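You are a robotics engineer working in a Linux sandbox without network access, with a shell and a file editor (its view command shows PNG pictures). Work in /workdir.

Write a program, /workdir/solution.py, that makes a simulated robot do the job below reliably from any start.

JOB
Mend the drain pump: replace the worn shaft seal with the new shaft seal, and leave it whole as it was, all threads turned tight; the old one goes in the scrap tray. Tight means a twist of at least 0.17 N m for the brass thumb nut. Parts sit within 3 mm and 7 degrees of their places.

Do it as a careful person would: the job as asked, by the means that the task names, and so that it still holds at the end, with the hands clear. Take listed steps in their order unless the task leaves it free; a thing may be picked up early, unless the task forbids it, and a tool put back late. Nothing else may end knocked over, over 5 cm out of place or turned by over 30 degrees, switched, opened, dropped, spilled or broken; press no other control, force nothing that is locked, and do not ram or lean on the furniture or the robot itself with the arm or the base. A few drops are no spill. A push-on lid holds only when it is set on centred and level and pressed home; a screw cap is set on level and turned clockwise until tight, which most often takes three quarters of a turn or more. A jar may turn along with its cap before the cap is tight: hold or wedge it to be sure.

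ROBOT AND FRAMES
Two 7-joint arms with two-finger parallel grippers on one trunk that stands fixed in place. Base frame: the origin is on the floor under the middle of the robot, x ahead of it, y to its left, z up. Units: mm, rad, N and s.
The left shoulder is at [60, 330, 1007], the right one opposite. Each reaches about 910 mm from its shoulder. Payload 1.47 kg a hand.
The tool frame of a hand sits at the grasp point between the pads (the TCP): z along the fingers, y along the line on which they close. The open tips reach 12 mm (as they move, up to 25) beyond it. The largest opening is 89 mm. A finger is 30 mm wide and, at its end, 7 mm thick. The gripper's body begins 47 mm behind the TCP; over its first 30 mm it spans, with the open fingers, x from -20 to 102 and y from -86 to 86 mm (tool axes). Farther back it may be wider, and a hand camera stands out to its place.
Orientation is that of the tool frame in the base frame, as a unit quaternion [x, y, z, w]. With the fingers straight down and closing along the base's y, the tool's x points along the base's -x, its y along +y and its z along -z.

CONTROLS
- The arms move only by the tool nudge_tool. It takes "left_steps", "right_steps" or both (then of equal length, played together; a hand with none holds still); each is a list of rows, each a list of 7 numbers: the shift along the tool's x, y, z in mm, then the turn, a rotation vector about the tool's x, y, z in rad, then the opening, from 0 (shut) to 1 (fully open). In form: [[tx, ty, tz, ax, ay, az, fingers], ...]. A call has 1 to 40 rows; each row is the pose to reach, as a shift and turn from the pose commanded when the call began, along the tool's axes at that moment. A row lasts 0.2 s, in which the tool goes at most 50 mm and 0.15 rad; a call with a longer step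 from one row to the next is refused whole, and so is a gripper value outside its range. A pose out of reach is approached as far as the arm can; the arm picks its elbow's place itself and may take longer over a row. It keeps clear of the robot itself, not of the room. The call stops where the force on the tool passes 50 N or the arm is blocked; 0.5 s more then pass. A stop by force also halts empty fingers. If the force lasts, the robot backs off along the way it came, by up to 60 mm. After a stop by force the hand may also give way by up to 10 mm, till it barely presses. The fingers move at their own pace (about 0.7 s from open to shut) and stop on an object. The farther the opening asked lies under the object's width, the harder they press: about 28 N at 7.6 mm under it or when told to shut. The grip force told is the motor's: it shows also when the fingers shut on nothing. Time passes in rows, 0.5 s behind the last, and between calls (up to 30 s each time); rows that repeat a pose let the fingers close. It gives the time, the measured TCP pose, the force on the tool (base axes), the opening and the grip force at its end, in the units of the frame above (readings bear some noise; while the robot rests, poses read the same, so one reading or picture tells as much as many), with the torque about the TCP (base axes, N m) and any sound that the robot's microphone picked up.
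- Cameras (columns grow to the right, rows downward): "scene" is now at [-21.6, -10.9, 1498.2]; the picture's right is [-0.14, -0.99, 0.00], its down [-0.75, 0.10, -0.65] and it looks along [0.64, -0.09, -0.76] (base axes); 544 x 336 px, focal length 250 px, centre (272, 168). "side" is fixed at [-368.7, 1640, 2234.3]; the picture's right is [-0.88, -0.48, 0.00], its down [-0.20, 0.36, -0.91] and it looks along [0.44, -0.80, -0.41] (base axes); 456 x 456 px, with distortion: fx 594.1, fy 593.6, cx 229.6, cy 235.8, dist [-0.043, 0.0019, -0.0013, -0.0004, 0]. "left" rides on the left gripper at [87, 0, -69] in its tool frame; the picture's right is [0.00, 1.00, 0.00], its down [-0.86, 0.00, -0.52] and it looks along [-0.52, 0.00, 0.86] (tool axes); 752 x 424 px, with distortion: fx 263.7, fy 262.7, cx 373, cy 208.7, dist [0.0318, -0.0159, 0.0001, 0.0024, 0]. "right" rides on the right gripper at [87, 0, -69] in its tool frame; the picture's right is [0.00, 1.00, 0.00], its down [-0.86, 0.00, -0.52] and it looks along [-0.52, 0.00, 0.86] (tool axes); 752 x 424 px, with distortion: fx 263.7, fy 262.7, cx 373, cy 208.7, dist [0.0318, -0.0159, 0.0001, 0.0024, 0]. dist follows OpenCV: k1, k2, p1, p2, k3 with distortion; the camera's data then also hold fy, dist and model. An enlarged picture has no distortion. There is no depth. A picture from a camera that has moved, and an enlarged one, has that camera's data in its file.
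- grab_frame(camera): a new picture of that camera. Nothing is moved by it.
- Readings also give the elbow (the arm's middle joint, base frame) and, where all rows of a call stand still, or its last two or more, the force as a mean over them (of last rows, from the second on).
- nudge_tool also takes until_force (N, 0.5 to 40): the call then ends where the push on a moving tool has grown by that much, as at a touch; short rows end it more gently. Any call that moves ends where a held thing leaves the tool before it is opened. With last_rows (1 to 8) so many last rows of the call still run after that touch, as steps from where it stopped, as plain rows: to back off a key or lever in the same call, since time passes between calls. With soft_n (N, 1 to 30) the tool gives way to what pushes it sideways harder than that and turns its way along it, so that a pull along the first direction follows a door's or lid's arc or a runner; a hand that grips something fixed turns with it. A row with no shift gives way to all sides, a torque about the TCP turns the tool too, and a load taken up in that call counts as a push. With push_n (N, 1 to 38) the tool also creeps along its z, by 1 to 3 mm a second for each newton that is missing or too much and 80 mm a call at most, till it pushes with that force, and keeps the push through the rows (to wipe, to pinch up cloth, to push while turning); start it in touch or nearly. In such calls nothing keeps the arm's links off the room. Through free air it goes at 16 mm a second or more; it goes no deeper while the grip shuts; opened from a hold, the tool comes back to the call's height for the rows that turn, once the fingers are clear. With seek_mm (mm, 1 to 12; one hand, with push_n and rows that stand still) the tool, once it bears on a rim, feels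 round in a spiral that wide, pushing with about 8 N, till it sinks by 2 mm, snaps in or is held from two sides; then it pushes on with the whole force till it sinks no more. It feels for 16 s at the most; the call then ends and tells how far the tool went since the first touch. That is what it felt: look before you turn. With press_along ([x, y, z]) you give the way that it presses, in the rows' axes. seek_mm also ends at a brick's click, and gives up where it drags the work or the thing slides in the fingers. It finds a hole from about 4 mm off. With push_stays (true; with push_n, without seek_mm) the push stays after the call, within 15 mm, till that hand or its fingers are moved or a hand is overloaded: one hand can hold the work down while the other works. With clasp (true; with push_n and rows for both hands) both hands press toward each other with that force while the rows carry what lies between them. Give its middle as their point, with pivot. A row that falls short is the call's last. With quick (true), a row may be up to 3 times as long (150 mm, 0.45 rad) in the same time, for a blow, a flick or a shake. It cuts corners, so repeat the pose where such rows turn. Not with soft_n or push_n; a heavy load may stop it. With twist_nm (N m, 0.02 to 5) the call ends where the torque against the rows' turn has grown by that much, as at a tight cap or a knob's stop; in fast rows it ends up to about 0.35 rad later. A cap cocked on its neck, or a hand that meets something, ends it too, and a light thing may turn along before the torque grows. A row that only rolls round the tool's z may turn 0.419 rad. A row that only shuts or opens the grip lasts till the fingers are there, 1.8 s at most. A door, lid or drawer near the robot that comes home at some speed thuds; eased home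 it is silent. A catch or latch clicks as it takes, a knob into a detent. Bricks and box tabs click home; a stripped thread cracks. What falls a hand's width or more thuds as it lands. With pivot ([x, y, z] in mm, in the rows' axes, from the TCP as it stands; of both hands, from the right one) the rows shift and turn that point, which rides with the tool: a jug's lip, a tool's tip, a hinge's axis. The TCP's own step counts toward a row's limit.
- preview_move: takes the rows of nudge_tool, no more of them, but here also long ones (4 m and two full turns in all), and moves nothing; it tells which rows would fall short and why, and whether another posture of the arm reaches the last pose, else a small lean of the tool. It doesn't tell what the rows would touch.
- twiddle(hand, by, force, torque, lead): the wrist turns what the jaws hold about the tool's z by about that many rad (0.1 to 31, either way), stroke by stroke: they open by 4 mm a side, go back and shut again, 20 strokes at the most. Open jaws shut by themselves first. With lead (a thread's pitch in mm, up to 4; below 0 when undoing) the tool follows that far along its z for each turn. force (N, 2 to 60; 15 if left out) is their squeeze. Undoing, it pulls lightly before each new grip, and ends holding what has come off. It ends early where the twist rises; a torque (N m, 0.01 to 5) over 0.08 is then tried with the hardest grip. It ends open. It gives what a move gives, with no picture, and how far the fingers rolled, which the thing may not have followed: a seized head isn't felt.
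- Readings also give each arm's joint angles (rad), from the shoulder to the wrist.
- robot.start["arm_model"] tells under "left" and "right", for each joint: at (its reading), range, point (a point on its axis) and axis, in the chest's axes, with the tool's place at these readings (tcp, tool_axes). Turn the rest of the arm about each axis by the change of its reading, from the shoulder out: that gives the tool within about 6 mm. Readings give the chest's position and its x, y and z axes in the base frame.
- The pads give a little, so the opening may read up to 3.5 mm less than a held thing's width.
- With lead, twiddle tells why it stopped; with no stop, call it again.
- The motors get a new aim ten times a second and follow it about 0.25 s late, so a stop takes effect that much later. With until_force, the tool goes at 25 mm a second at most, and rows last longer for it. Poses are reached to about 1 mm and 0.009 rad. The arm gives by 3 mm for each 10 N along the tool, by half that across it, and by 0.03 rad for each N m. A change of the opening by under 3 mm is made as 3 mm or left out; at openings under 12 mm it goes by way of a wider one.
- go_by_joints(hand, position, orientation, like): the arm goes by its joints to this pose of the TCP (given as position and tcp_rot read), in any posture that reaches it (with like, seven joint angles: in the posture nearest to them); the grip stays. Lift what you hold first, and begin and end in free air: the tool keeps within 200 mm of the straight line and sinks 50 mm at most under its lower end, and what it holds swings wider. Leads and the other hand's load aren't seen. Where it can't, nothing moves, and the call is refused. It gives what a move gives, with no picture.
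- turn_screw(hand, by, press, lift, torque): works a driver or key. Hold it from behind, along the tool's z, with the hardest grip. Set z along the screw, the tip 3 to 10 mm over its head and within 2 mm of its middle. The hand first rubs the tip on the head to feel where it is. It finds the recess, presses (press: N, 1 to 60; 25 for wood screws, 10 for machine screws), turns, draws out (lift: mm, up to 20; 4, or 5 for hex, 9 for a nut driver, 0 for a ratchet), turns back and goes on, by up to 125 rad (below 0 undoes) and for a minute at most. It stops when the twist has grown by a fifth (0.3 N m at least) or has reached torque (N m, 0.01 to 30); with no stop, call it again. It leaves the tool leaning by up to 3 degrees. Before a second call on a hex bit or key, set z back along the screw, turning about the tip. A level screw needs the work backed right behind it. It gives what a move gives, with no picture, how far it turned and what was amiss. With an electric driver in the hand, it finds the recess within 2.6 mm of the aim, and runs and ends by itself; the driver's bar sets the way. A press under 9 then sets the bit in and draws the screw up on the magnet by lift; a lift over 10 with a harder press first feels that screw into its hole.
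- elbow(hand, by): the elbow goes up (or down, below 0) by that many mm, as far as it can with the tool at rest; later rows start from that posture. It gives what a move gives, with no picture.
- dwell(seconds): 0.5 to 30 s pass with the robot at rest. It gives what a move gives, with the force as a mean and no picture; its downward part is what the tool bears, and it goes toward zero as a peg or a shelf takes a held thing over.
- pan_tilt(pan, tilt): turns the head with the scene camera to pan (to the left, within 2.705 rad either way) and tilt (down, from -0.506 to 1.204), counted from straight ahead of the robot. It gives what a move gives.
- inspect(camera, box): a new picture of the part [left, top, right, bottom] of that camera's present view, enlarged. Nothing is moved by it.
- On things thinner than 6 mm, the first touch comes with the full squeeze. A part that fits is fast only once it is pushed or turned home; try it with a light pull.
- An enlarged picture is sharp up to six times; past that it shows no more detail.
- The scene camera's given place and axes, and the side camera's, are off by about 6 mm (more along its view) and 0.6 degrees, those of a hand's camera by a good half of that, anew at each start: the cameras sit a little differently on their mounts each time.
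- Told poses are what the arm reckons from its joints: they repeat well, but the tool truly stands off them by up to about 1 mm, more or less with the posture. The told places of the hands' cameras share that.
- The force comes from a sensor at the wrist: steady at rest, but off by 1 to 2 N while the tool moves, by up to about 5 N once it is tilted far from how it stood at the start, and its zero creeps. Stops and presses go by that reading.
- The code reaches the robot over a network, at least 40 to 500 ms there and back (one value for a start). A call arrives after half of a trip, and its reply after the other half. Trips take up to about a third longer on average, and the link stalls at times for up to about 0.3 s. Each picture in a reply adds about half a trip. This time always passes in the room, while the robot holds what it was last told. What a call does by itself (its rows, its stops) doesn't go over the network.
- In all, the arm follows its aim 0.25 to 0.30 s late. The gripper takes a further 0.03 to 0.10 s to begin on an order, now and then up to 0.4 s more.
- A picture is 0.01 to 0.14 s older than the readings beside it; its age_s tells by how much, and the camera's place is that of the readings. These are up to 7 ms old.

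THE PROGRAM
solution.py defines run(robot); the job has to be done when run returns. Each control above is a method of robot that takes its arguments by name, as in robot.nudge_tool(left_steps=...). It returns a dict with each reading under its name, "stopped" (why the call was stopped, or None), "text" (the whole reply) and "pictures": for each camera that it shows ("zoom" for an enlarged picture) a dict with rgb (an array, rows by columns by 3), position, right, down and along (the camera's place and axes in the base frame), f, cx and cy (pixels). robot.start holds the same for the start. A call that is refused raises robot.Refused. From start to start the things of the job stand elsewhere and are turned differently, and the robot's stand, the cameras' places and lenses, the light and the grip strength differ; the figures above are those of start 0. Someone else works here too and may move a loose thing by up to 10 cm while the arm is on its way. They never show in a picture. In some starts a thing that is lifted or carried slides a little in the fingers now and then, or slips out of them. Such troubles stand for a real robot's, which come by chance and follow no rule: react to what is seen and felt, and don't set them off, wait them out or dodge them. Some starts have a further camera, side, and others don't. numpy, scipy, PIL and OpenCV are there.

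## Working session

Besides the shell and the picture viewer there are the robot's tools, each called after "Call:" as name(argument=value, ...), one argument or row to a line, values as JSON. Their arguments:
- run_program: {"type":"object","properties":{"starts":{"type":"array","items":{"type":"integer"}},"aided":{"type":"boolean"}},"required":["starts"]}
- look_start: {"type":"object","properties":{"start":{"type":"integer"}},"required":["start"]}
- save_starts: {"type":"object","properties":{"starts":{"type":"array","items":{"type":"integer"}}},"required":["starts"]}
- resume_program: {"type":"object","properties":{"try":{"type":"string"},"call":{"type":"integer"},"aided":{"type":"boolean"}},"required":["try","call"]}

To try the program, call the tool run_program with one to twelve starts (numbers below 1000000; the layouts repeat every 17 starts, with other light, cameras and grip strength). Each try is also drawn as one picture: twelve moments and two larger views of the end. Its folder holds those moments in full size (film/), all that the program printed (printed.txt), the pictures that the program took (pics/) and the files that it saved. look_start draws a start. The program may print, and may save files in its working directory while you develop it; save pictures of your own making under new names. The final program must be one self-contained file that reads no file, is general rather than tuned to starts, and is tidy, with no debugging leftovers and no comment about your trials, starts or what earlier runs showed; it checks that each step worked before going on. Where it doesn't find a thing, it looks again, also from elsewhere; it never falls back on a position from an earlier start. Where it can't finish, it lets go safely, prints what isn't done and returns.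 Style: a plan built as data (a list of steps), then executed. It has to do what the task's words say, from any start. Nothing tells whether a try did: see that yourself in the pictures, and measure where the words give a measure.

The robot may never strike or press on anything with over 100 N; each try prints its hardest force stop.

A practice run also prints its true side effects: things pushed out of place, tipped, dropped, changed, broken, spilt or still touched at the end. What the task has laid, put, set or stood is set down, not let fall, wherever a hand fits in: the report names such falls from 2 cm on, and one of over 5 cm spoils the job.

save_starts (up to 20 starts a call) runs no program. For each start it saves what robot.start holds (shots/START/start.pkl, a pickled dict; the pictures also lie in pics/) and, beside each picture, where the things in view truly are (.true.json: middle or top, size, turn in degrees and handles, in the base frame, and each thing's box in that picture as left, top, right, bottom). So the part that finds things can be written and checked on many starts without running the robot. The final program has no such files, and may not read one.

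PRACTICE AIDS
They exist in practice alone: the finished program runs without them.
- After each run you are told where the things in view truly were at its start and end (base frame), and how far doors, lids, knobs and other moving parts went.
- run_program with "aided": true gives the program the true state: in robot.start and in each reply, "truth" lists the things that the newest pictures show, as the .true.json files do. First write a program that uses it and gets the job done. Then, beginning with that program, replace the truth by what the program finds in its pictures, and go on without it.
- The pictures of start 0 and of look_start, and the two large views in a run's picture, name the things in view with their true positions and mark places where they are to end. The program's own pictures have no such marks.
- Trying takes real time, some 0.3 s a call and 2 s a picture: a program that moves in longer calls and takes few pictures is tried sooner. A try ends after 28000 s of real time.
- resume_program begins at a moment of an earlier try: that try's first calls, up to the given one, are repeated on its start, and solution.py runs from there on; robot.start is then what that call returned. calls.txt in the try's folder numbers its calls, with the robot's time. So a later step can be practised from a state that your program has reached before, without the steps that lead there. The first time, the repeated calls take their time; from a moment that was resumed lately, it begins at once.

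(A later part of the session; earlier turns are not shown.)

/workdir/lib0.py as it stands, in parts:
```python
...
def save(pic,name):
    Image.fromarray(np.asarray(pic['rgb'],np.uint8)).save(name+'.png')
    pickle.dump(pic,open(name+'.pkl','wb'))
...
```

Call:
run_program(
  starts=[58,59,60,61,62,63,64,65,66,67,68,70],
  aided=false,
)

```text
start 58: the program ran to its end; ended at 2040 s after 1049 calls; force stops 0; side effects: none; picture: runs/040_start58/film.png
truly, at the start (base frame, mm): new shaft seal middle [546.0, -116.0, 748.0], turned -10.0 degrees; back plate middle [715.0, 130.0, 798.0], turned -90.0 degrees; pump cover middle [711.0, 130.0, 824.0], turned -90.0 degrees; brass thumb nut middle [770.0, 130.0, 840.0], turned -90.0 degrees; brass thumb nut middle [692.0, 180.0, 840.0], turned -90.0 degrees; scrap tray top [667.0, -80.0, 744.0], turned -103.0 degrees; pump kit board middle [670.0, 130.0, 735.0], turned -90.0 degrees; pump motor middle [715.0, 130.0, 792.0], turned -90.0 degrees; scrap tray middle [667.0, -80.0, 752.0], turned -103.0 degrees
truly, at the end (base frame, mm): back plate middle [717.0, 130.0, 798.0], turned -91.0 degrees; impeller middle [717.0, 130.0, 818.0], turned -91.0 degrees; pump cover middle [713.0, 130.0, 824.0], turned -91.0 degrees; impeller cap middle [717.0, 130.0, 835.0], turned -90.0 degrees; brass thumb nut middle [772.0, 129.0, 840.0], turned -30.0 degrees; brass thumb nut middle [694.0, 180.0, 840.0], turned -26.0 degrees; brass thumb nut middle [693.0, 81.0, 840.0], turned -3.0 degrees; worn shaft seal middle [669.0, -79.0, 752.0], turned -115.0 degrees; scrap tray top [668.0, -80.0, 744.0], turned -103.0 degrees
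The left nut stands up to a twist of 0.28 N m.
The right nut stands up to a twist of 0.27 N m.
The far nut stands up to a twist of 0.26 N m.
The pump is mended.

start 59: the program ran to its end; ended at 1379 s after 911 calls; force stops 0; side effects: none; picture: runs/040_start59/film.png
truly, at the start (base frame, mm): new shaft seal middle [557.0, -3.0, 748.0], turned 0.0 degrees; back plate middle [665.0, 130.0, 798.0], turned -90.0 degrees; pump cover middle [661.0, 130.0, 824.0], turned -90.0 degrees; brass thumb nut middle [720.0, 130.0, 840.0], turned -90.0 degrees; brass thumb nut middle [642.0, 180.0, 840.0], turned -90.0 degrees; brass thumb nut middle [642.0, 80.0, 840.0], turned -90.0 degrees; scrap tray top [605.0, -106.0, 744.0], turned -166.0 degrees; scrap tray middle [605.0, -106.0, 752.0], turned -166.0 degrees; pump kit board middle [620.0, 130.0, 735.0], turned -90.0 degrees; pump motor middle [665.0, 130.0, 792.0], turned -90.0 degrees
truly, at the end (base frame, mm): new shaft seal middle [666.0, 130.0, 796.0], turned 0.0 degrees; back plate middle [666.0, 129.0, 798.0], turned -90.0 degrees; impeller middle [666.0, 130.0, 818.0], turned -91.0 degrees; pump cover middle [662.0, 129.0, 824.0], turned -90.0 degrees; impeller cap middle [667.0, 129.0, 836.0], turned -90.0 degrees; brass thumb nut middle [721.0, 129.0, 840.0], turned -9.0 degrees; brass thumb nut middle [643.0, 180.0, 840.0], turned -34.0 degrees; brass thumb nut middle [643.0, 80.0, 840.0], turned -21.0 degrees; worn shaft seal middle [607.0, -106.0, 752.0], turned -135.0 degrees; scrap tray top [606.0, -106.0, 744.0], turned -166.0 degrees; pump kit board middle [621.0, 130.0, 735.0], turned -90.0 degrees; scrap tray middle [606.0, -106.0, 752.0], turned -166.0 degrees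; pump motor middle [666.0, 130.0, 792.0], turned -90.0 degrees
The left nut stands up to a twist of 0.30 N m.
The right nut stands up to a twist of 0.28 N m.
The far nut stands up to a twist of 0.30 N m.
The pump is mended.

start 60: the program ran to its end; ended at 1560 s after 1008 calls; force stops 0; side effects: none; picture: runs/040_start60/film.png
truly, at the start (base frame, mm): new shaft seal middle [571.0, 19.0, 748.0], turned 105.0 degrees; back plate middle [715.0, 80.0, 798.0], turned -90.0 degrees; pump cover middle [711.0, 80.0, 824.0], turned -90.0 degrees; brass thumb nut middle [770.0, 80.0, 840.0], turned -90.0 degrees; brass thumb nut middle [692.0, 130.0, 840.0], turned -90.0 degrees; brass thumb nut middle [692.0, 30.0, 840.0], turned -90.0 degrees; scrap tray top [710.0, -113.0, 744.0], turned 63.0 degrees; scrap tray middle [710.0, -113.0, 752.0], turned 63.0 degrees; pump kit board middle [670.0, 80.0, 735.0], turned -90.0 degrees; pump motor middle [715.0, 80.0, 792.0], turned -90.0 degrees
truly, at the end (base frame, mm): new shaft seal middle [716.0, 82.0, 796.0], turned 105.0 degrees; back plate middle [717.0, 82.0, 798.0], turned -90.0 degrees; impeller middle [716.0, 82.0, 818.0], turned -90.0 degrees; pump cover middle [712.0, 82.0, 824.0], turned -89.0 degrees; impeller cap middle [716.0, 82.0, 835.0], turned -90.0 degrees; brass thumb nut middle [771.0, 82.0, 840.0], turned 49.0 degrees; brass thumb nut middle [692.0, 131.0, 840.0], turned -18.0 degrees; brass thumb nut middle [694.0, 32.0, 840.0], turned 7.0 degrees; worn shaft seal middle [713.0, -112.0, 752.0], turned -162.0 degrees; scrap tray top [711.0, -112.0, 744.0], turned 63.0 degrees
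The left nut stands up to a twist of 0.32 N m.
The right nut stands up to a twist of 0.28 N m.
The far nut stands up to a twist of 0.32 N m.
The pump is mended.

start 61: the program ran to its end; ended at 1472 s after 947 calls; force stops 0; side effects: none; picture: runs/040_start61/film.png
truly, at the start (base frame, mm): new shaft seal middle [538.0, 88.0, 748.0], turned 118.0 degrees; back plate middle [665.0, 130.0, 798.0], turned -90.0 degrees; pump cover middle [661.0, 130.0, 824.0], turned -90.0 degrees; brass thumb nut middle [720.0, 130.0, 840.0], turned -90.0 degrees; brass thumb nut middle [642.0, 180.0, 840.0], turned -90.0 degrees; brass thumb nut middle [642.0, 80.0, 840.0], turned -90.0 degrees; scrap tray top [509.0, -137.0, 744.0], turned -65.0 degrees; scrap tray middle [509.0, -137.0, 752.0], turned -65.0 degrees
truly, at the end (base frame, mm): impeller middle [666.0, 130.0, 818.0], turned -90.0 degrees; pump cover middle [662.0, 130.0, 824.0], turned -90.0 degrees; impeller cap middle [666.0, 130.0, 835.0], turned -90.0 degrees; brass thumb nut middle [721.0, 130.0, 840.0], turned -8.0 degrees; brass thumb nut middle [643.0, 180.0, 840.0], turned -20.0 degrees; brass thumb nut middle [643.0, 80.0, 840.0], turned -15.0 degrees; worn shaft seal middle [511.0, -137.0, 752.0], turned -90.0 degrees; scrap tray top [509.0, -137.0, 744.0], turned -65.0 degrees; scrap tray middle [509.0, -137.0, 752.0], turned -65.0 degrees; pump kit board middle [621.0, 130.0, 735.0], turned -90.0 degrees; pump motor middle [666.0, 130.0, 792.0], turned -90.0 degrees
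take off impeller: the impeller slipped out of the fingers
The left nut stands up to a twist of 0.31 N m.
The right nut stands up to a twist of 0.31 N m.
The far nut stands up to a twist of 0.29 N m.
The pump is mended.

start 62: the program ran to its end; ended at 1435 s after 937 calls; force stops 0; side effects: none; picture: runs/040_start62/film.png
truly, at the start (base frame, mm): new shaft seal middle [606.0, 23.0, 748.0], turned 91.0 degrees; back plate middle [665.0, 180.0, 798.0], turned -90.0 degrees; pump cover middle [661.0, 180.0, 824.0], turned -90.0 degrees; brass thumb nut middle [720.0, 180.0, 840.0], turned -90.0 degrees; brass thumb nut middle [642.0, 230.0, 840.0], turned -90.0 degrees; brass thumb nut middle [642.0, 130.0, 840.0], turned -90.0 degrees; scrap tray top [710.0, -65.0, 744.0], turned -90.0 degrees; scrap tray middle [710.0, -65.0, 752.0], turned -90.0 degrees
truly, at the end (base frame, mm): new shaft seal middle [666.0, 180.0, 796.0], turned 91.0 degrees; back plate middle [667.0, 180.0, 798.0], turned -90.0 degrees; impeller middle [666.0, 180.0, 818.0], turned -90.0 degrees; pump cover middle [662.0, 180.0, 824.0], turned -90.0 degrees; impeller cap middle [666.0, 180.0, 835.0], turned -104.0 degrees; brass thumb nut middle [721.0, 180.0, 840.0], turned -2.0 degrees; brass thumb nut middle [643.0, 230.0, 840.0], turned -23.0 degrees; brass thumb nut middle [643.0, 131.0, 840.0], turned 2.0 degrees; worn shaft seal middle [711.0, -66.0, 752.0], turned 17.0 degrees; scrap tray top [711.0, -65.0, 744.0], turned -90.0 degrees; pump kit board middle [621.0, 180.0, 735.0], turned -90.0 degrees; pump motor middle [666.0, 180.0, 792.0], turned -90.0 degrees
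The left nut stands up to a twist of 0.29 N m.
The right nut stands up to a twist of 0.31 N m.
The far nut stands up to a twist of 0.30 N m.
The pump is mended.

start 63: the program ran to its end; ended at 1610 s after 1099 calls; force stops 0; side effects: none; picture: runs/040_start63/film.png
truly, at the start (base frame, mm): new shaft seal middle [545.0, -184.0, 748.0], turned 42.0 degrees; back plate middle [665.0, 30.0, 798.0], turned -90.0 degrees; pump cover middle [661.0, 30.0, 824.0], turned -90.0 degrees; brass thumb nut middle [720.0, 30.0, 840.0], turned -90.0 degrees; brass thumb nut middle [642.0, 80.0, 840.0], turned -90.0 degrees; brass thumb nut middle [642.0, -20.0, 840.0], turned -90.0 degrees; scrap tray top [710.0, -215.0, 744.0], turned -90.0 degrees; pump kit board middle [620.0, 30.0, 735.0], turned -90.0 degrees; scrap tray middle [710.0, -215.0, 752.0], turned -90.0 degrees; pump motor middle [665.0, 30.0, 792.0], turned -90.0 degrees
truly, at the end (base frame, mm): back plate middle [668.0, 29.0, 798.0], turned -90.0 degrees; impeller middle [667.0, 30.0, 818.0], turned -90.0 degrees; pump cover middle [663.0, 30.0, 824.0], turned -90.0 degrees; impeller cap middle [667.0, 30.0, 835.0], turned -90.0 degrees; brass thumb nut middle [722.0, 30.0, 840.0], turned 15.0 degrees; brass thumb nut middle [644.0, 80.0, 840.0], turned -40.0 degrees; brass thumb nut middle [644.0, -20.0, 840.0], turned -2.0 degrees; worn shaft seal middle [711.0, -215.0, 752.0], turned -121.0 degrees; scrap tray top [711.0, -215.0, 744.0], turned -90.0 degrees; scrap tray middle [711.0, -215.0, 752.0], turned -90.0 degrees
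The left nut stands up to a twist of 0.31 N m.
The right nut stands up to a twist of 0.27 N m.
The far nut stands up to a twist of 0.31 N m.
The pump is mended.

start 64: the program ran to its end; ended at 1701 s after 1011 calls; force stops 0; side effects: none; picture: runs/040_start64/film.png
truly, at the start (base frame, mm): new shaft seal middle [728.0, 6.0, 748.0], turned -95.0 degrees; back plate middle [715.0, 130.0, 798.0], turned -90.0 degrees; pump cover middle [711.0, 130.0, 824.0], turned -90.0 degrees; brass thumb nut middle [770.0, 130.0, 840.0], turned -90.0 degrees; brass thumb nut middle [692.0, 180.0, 840.0], turned -90.0 degrees; brass thumb nut middle [692.0, 80.0, 840.0], turned -90.0 degrees; scrap tray top [625.0, -92.0, 744.0], turned -96.0 degrees; pump kit board middle [670.0, 130.0, 735.0], turned -90.0 degrees; pump motor middle [715.0, 130.0, 792.0], turned -90.0 degrees; scrap tray middle [625.0, -92.0, 752.0], turned -96.0 degrees
truly, at the end (base frame, mm): back plate middle [716.0, 129.0, 798.0], turned -89.0 degrees; impeller middle [716.0, 129.0, 818.0], turned -90.0 degrees; pump cover middle [712.0, 129.0, 824.0], turned -90.0 degrees; impeller cap middle [716.0, 129.0, 835.0], turned -102.0 degrees; brass thumb nut middle [771.0, 129.0, 840.0], turned 5.0 degrees; brass thumb nut middle [692.0, 179.0, 840.0], turned -28.0 degrees; brass thumb nut middle [693.0, 79.0, 840.0], turned -5.0 degrees; worn shaft seal middle [626.0, -93.0, 752.0], turned -131.0 degrees; scrap tray top [626.0, -93.0, 744.0], turned -96.0 degrees
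The left nut stands up to a twist of 0.32 N m.
The right nut stands up to a twist of 0.35 N m.
The far nut stands up to a twist of 0.33 N m.
The pump is mended.

start 65: the program ran to its end; ended at 1622 s after 926 calls; force stops 0; side effects: none; picture: runs/040_start65/film.png
truly, at the start (base frame, mm): new shaft seal middle [487.0, 159.0, 748.0], turned -143.0 degrees; back plate middle [615.0, 180.0, 798.0], turned -90.0 degrees; pump cover middle [611.0, 180.0, 824.0], turned -90.0 degrees; brass thumb nut middle [670.0, 180.0, 840.0], turned -90.0 degrees; brass thumb nut middle [592.0, 230.0, 840.0], turned -90.0 degrees; brass thumb nut middle [592.0, 130.0, 840.0], turned -90.0 degrees; scrap tray top [499.0, -89.0, 744.0], turned 27.0 degrees; scrap tray middle [499.0, -89.0, 752.0], turned 27.0 degrees; pump kit board middle [570.0, 180.0, 735.0], turned -90.0 degrees; pump motor middle [615.0, 180.0, 792.0], turned -90.0 degrees
truly, at the end (base frame, mm): back plate middle [615.0, 181.0, 798.0], turned -90.0 degrees; impeller middle [615.0, 180.0, 818.0], turned -90.0 degrees; pump cover middle [611.0, 181.0, 824.0], turned -90.0 degrees; impeller cap middle [615.0, 180.0, 835.0], turned -90.0 degrees; brass thumb nut middle [670.0, 180.0, 840.0], turned 3.0 degrees; brass thumb nut middle [592.0, 230.0, 840.0], turned -5.0 degrees; brass thumb nut middle [592.0, 131.0, 840.0], turned -17.0 degrees; worn shaft seal middle [501.0, -90.0, 752.0], turned -120.0 degrees; scrap tray top [500.0, -89.0, 744.0], turned 27.0 degrees; pump motor middle [615.0, 180.0, 792.0], turned -90.0 degrees; pump kit board middle [571.0, 180.0, 735.0], turned -90.0 degrees; scrap tray middle [500.0, -89.0, 752.0], turned 27.0 degrees
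take off worn seal: the worn seal slipped out of the fingers
The left nut stands up to a twist of 0.30 N m.
The right nut stands up to a twist of 0.34 N m.
The far nut stands up to a twist of 0.27 N m.
The pump is mended.

start 66: the program ran to its end; ended at 1820 s after 1058 calls; force stops 0; side effects: none; picture: runs/040_start66/film.png
truly, at the start (base frame, mm): new shaft seal middle [599.0, -188.0, 748.0], turned 72.0 degrees; back plate middle [715.0, 80.0, 798.0], turned -90.0 degrees; pump cover middle [711.0, 80.0, 824.0], turned -90.0 degrees; brass thumb nut middle [770.0, 80.0, 840.0], turned -90.0 degrees; brass thumb nut middle [692.0, 130.0, 840.0], turned -90.0 degrees; brass thumb nut middle [692.0, 30.0, 840.0], turned -90.0 degrees; scrap tray top [704.0, -113.0, 744.0], turned 83.0 degrees; scrap tray middle [704.0, -113.0, 752.0], turned 83.0 degrees; pump kit board middle [670.0, 80.0, 735.0], turned -90.0 degrees; pump motor middle [715.0, 80.0, 792.0], turned -90.0 degrees
truly, at the end (base frame, mm): back plate middle [717.0, 82.0, 798.0], turned -89.0 degrees; impeller middle [716.0, 82.0, 818.0], turned -91.0 degrees; pump cover middle [712.0, 82.0, 824.0], turned -90.0 degrees; impeller cap middle [716.0, 82.0, 835.0], turned -105.0 degrees; brass thumb nut middle [771.0, 82.0, 840.0], turned 37.0 degrees; brass thumb nut middle [692.0, 131.0, 840.0], turned -22.0 degrees; brass thumb nut middle [694.0, 31.0, 840.0], turned 3.0 degrees; worn shaft seal middle [705.0, -112.0, 752.0], turned -133.0 degrees; scrap tray top [705.0, -112.0, 744.0], turned 83.0 degrees
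The left nut stands up to a twist of 0.29 N m.
The right nut stands up to a twist of 0.32 N m.
The far nut stands up to a twist of 0.27 N m.
The pump is mended.

start 67: the program ran to its end; ended at 1674 s after 1008 calls; force stops 0; side effects: none; picture: runs/040_start67/film.png
truly, at the start (base frame, mm): new shaft seal middle [497.0, -136.0, 748.0], turned -12.0 degrees; back plate middle [665.0, 80.0, 798.0], turned -90.0 degrees; pump cover middle [661.0, 80.0, 824.0], turned -90.0 degrees; brass thumb nut middle [720.0, 80.0, 840.0], turned -90.0 degrees; brass thumb nut middle [642.0, 130.0, 840.0], turned -90.0 degrees; brass thumb nut middle [642.0, 30.0, 840.0], turned -90.0 degrees; scrap tray top [636.0, -118.0, 744.0], turned -145.0 degrees
truly, at the end (base frame, mm): back plate middle [667.0, 79.0, 798.0], turned -90.0 degrees; impeller middle [667.0, 79.0, 818.0], turned -90.0 degrees; pump cover middle [663.0, 79.0, 824.0], turned -90.0 degrees; impeller cap middle [667.0, 80.0, 835.0], turned -90.0 degrees; brass thumb nut middle [722.0, 79.0, 840.0], turned -76.0 degrees; brass thumb nut middle [644.0, 130.0, 840.0], turned -23.0 degrees; brass thumb nut middle [643.0, 30.0, 840.0], turned 6.0 degrees; worn shaft seal middle [638.0, -117.0, 752.0], turned -135.0 degrees; scrap tray top [637.0, -119.0, 744.0], turned -145.0 degrees; scrap tray middle [637.0, -119.0, 752.0], turned -145.0 degrees
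The left nut stands up to a twist of 0.28 N m.
The right nut stands up to a twist of 0.33 N m.
The far nut stands up to a twist of 0.27 N m.
The pump is mended.

start 68: the program ran to its end; ended at 1534 s after 1004 calls; force stops 0; side effects: none; picture: runs/040_start68/film.png
truly, at the start (base frame, mm): new shaft seal middle [709.0, -82.0, 748.0], turned -113.0 degrees; back plate middle [665.0, 30.0, 798.0], turned -90.0 degrees; pump cover middle [661.0, 30.0, 824.0], turned -90.0 degrees; brass thumb nut middle [720.0, 30.0, 840.0], turned -90.0 degrees; brass thumb nut middle [642.0, 80.0, 840.0], turned -90.0 degrees; brass thumb nut middle [642.0, -20.0, 840.0], turned -90.0 degrees; scrap tray top [519.0, -139.0, 744.0], turned -40.0 degrees; scrap tray middle [519.0, -139.0, 752.0], turned -40.0 degrees; pump kit board middle [620.0, 30.0, 735.0], turned -90.0 degrees; pump motor middle [665.0, 30.0, 792.0], turned -90.0 degrees
truly, at the end (base frame, mm): back plate middle [666.0, 30.0, 798.0], turned -90.0 degrees; impeller middle [666.0, 31.0, 818.0], turned -90.0 degrees; pump cover middle [661.0, 30.0, 824.0], turned -90.0 degrees; impeller cap middle [666.0, 31.0, 835.0], turned -90.0 degrees; brass thumb nut middle [721.0, 30.0, 840.0], turned -83.0 degrees; brass thumb nut middle [643.0, 80.0, 840.0], turned -21.0 degrees; brass thumb nut middle [642.0, -19.0, 840.0], turned -6.0 degrees; worn shaft seal middle [521.0, -140.0, 752.0], turned -60.0 degrees; scrap tray top [520.0, -139.0, 744.0], turned -40.0 degrees; scrap tray middle [520.0, -139.0, 752.0], turned -40.0 degrees
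The left nut stands up to a twist of 0.30 N m.
The right nut stands up to a twist of 0.28 N m.
The far nut stands up to a twist of 0.28 N m.
The pump is mended.

start 70: the program ran to its end; ended at 1830 s after 1256 calls; force stops 0; side effects: none; picture: runs/040_start70/film.png
truly, at the start (base frame, mm): new shaft seal middle [577.0, -270.0, 748.0], turned -101.0 degrees; back plate middle [665.0, -20.0, 798.0], turned -90.0 degrees; pump cover middle [660.0, -20.0, 824.0], turned -90.0 degrees; brass thumb nut middle [720.0, -20.0, 840.0], turned -90.0 degrees; brass thumb nut middle [642.0, 30.0, 840.0], turned -90.0 degrees; brass thumb nut middle [642.0, -70.0, 840.0], turned -90.0 degrees; scrap tray top [710.0, -265.0, 744.0], turned -90.0 degrees; pump kit board middle [620.0, -20.0, 735.0], turned -90.0 degrees; pump motor middle [665.0, -20.0, 792.0], turned -90.0 degrees
truly, at the end (base frame, mm): new shaft seal middle [666.0, -20.0, 796.0], turned -55.0 degrees; back plate middle [666.0, -21.0, 798.0], turned -90.0 degrees; impeller middle [666.0, -20.0, 818.0], turned -90.0 degrees; pump cover middle [662.0, -20.0, 824.0], turned -90.0 degrees; impeller cap middle [666.0, -20.0, 835.0], turned -90.0 degrees; brass thumb nut middle [721.0, -20.0, 840.0], turned -3.0 degrees; brass thumb nut middle [643.0, 30.0, 840.0], turned -2.0 degrees; brass thumb nut middle [643.0, -70.0, 840.0], turned -91.0 degrees; worn shaft seal middle [711.0, -266.0, 752.0], turned -104.0 degrees; scrap tray top [711.0, -266.0, 744.0], turned -90.0 degrees; scrap tray middle [711.0, -266.0, 752.0], turned -90.0 degrees
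put on new seal: the new seal slipped out of the fingers
put on cover: the cover slipped out of the fingers
The left nut stands up to a twist of 0.31 N m.
The right nut stands up to a twist of 0.27 N m.
The far nut stands up to a twist of 0.28 N m.
The pump is mended.
```

```bash
cd /workdir && cmp solution.py tmp/clean_v3.py && cmp solution.py runs/040_start70/solution.py && echo "solution.py is the tested file"; python3 - <<'E'
import glob,re,json,numpy as np
from PIL import Image, ImageDraw
dirs=sorted(glob.glob('runs/040_start*'))
M=Image.new('RGB',(300*6,215*6))
for i,d in enumerate(dirs):
    fs=sorted(glob.glob(f'{d}/pics/*_zoom.png'),key=lambda f:int(re.findall(r'(\d+)_zoom',f)[0]))
    cam=lambda f: json.load(open(f[:-4]+'.json'))
    ref=cam(fs[-1]); key=[k for k in ref if 'pos' in k][0]
    looks=[f for f in fs if np.linalg.norm(np.subtract(cam(f)[key],ref[key]))<8]   # the looks at the pump
    extra=d.endswith('70')
    for j,f in enumerate((looks[-11-extra],looks[-10-extra],looks[-1])):
        im=Image.open(f).convert('RGB'); w,h=im.size
        im=im.crop((int(w*.25),int(h*.15),int(w*.75),int(h*.85))).resize((300,215))
        ImageDraw.Draw(im).text((4,4),f.split('start')[1],fill=(255,0,255)); M.paste(im,(((i%2)*3+j)*300,(i//2)*215))
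M.save('tmp/seals.png')
E
```

```text
solution.py is the tested file
```

View /workdir/tmp/seals.png

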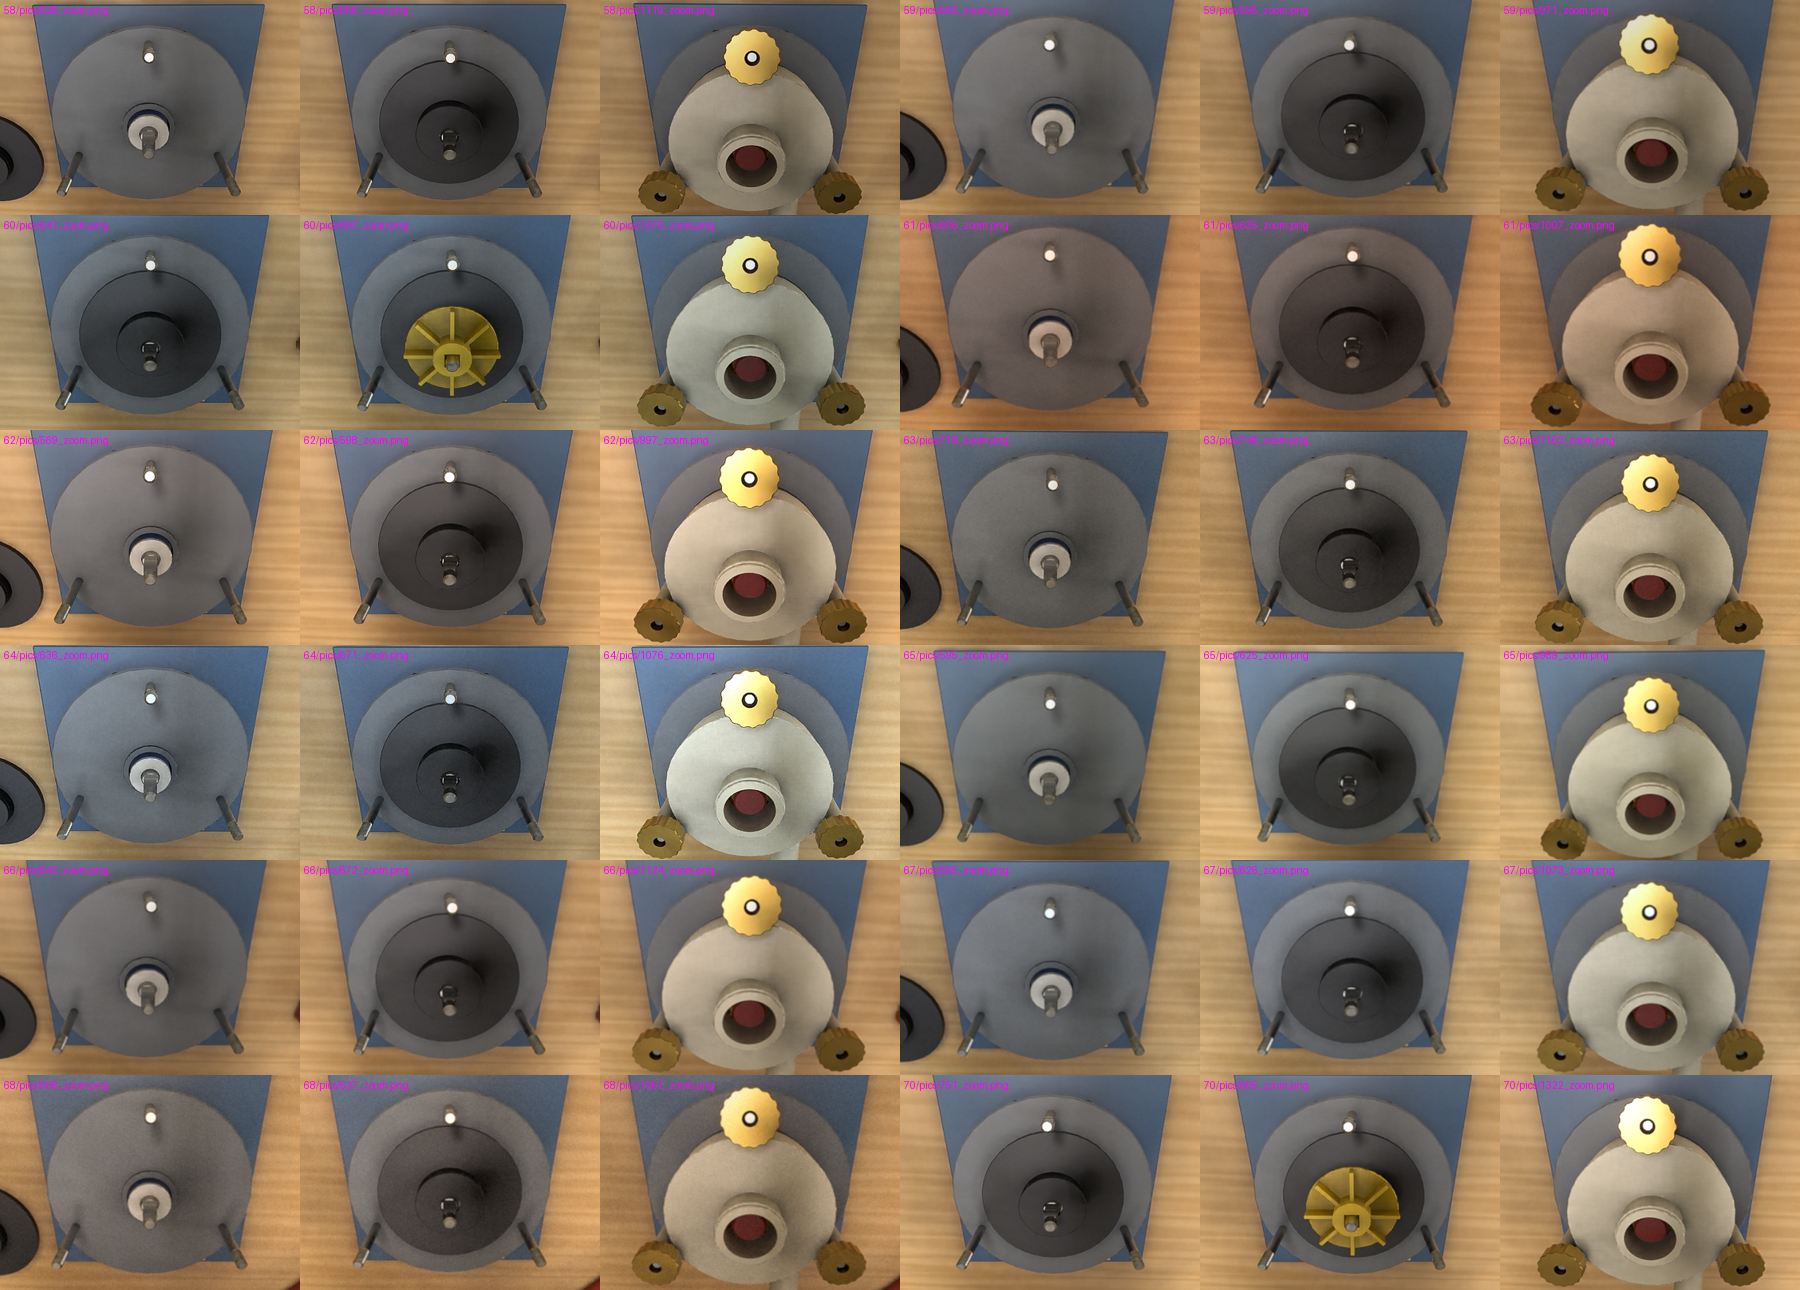

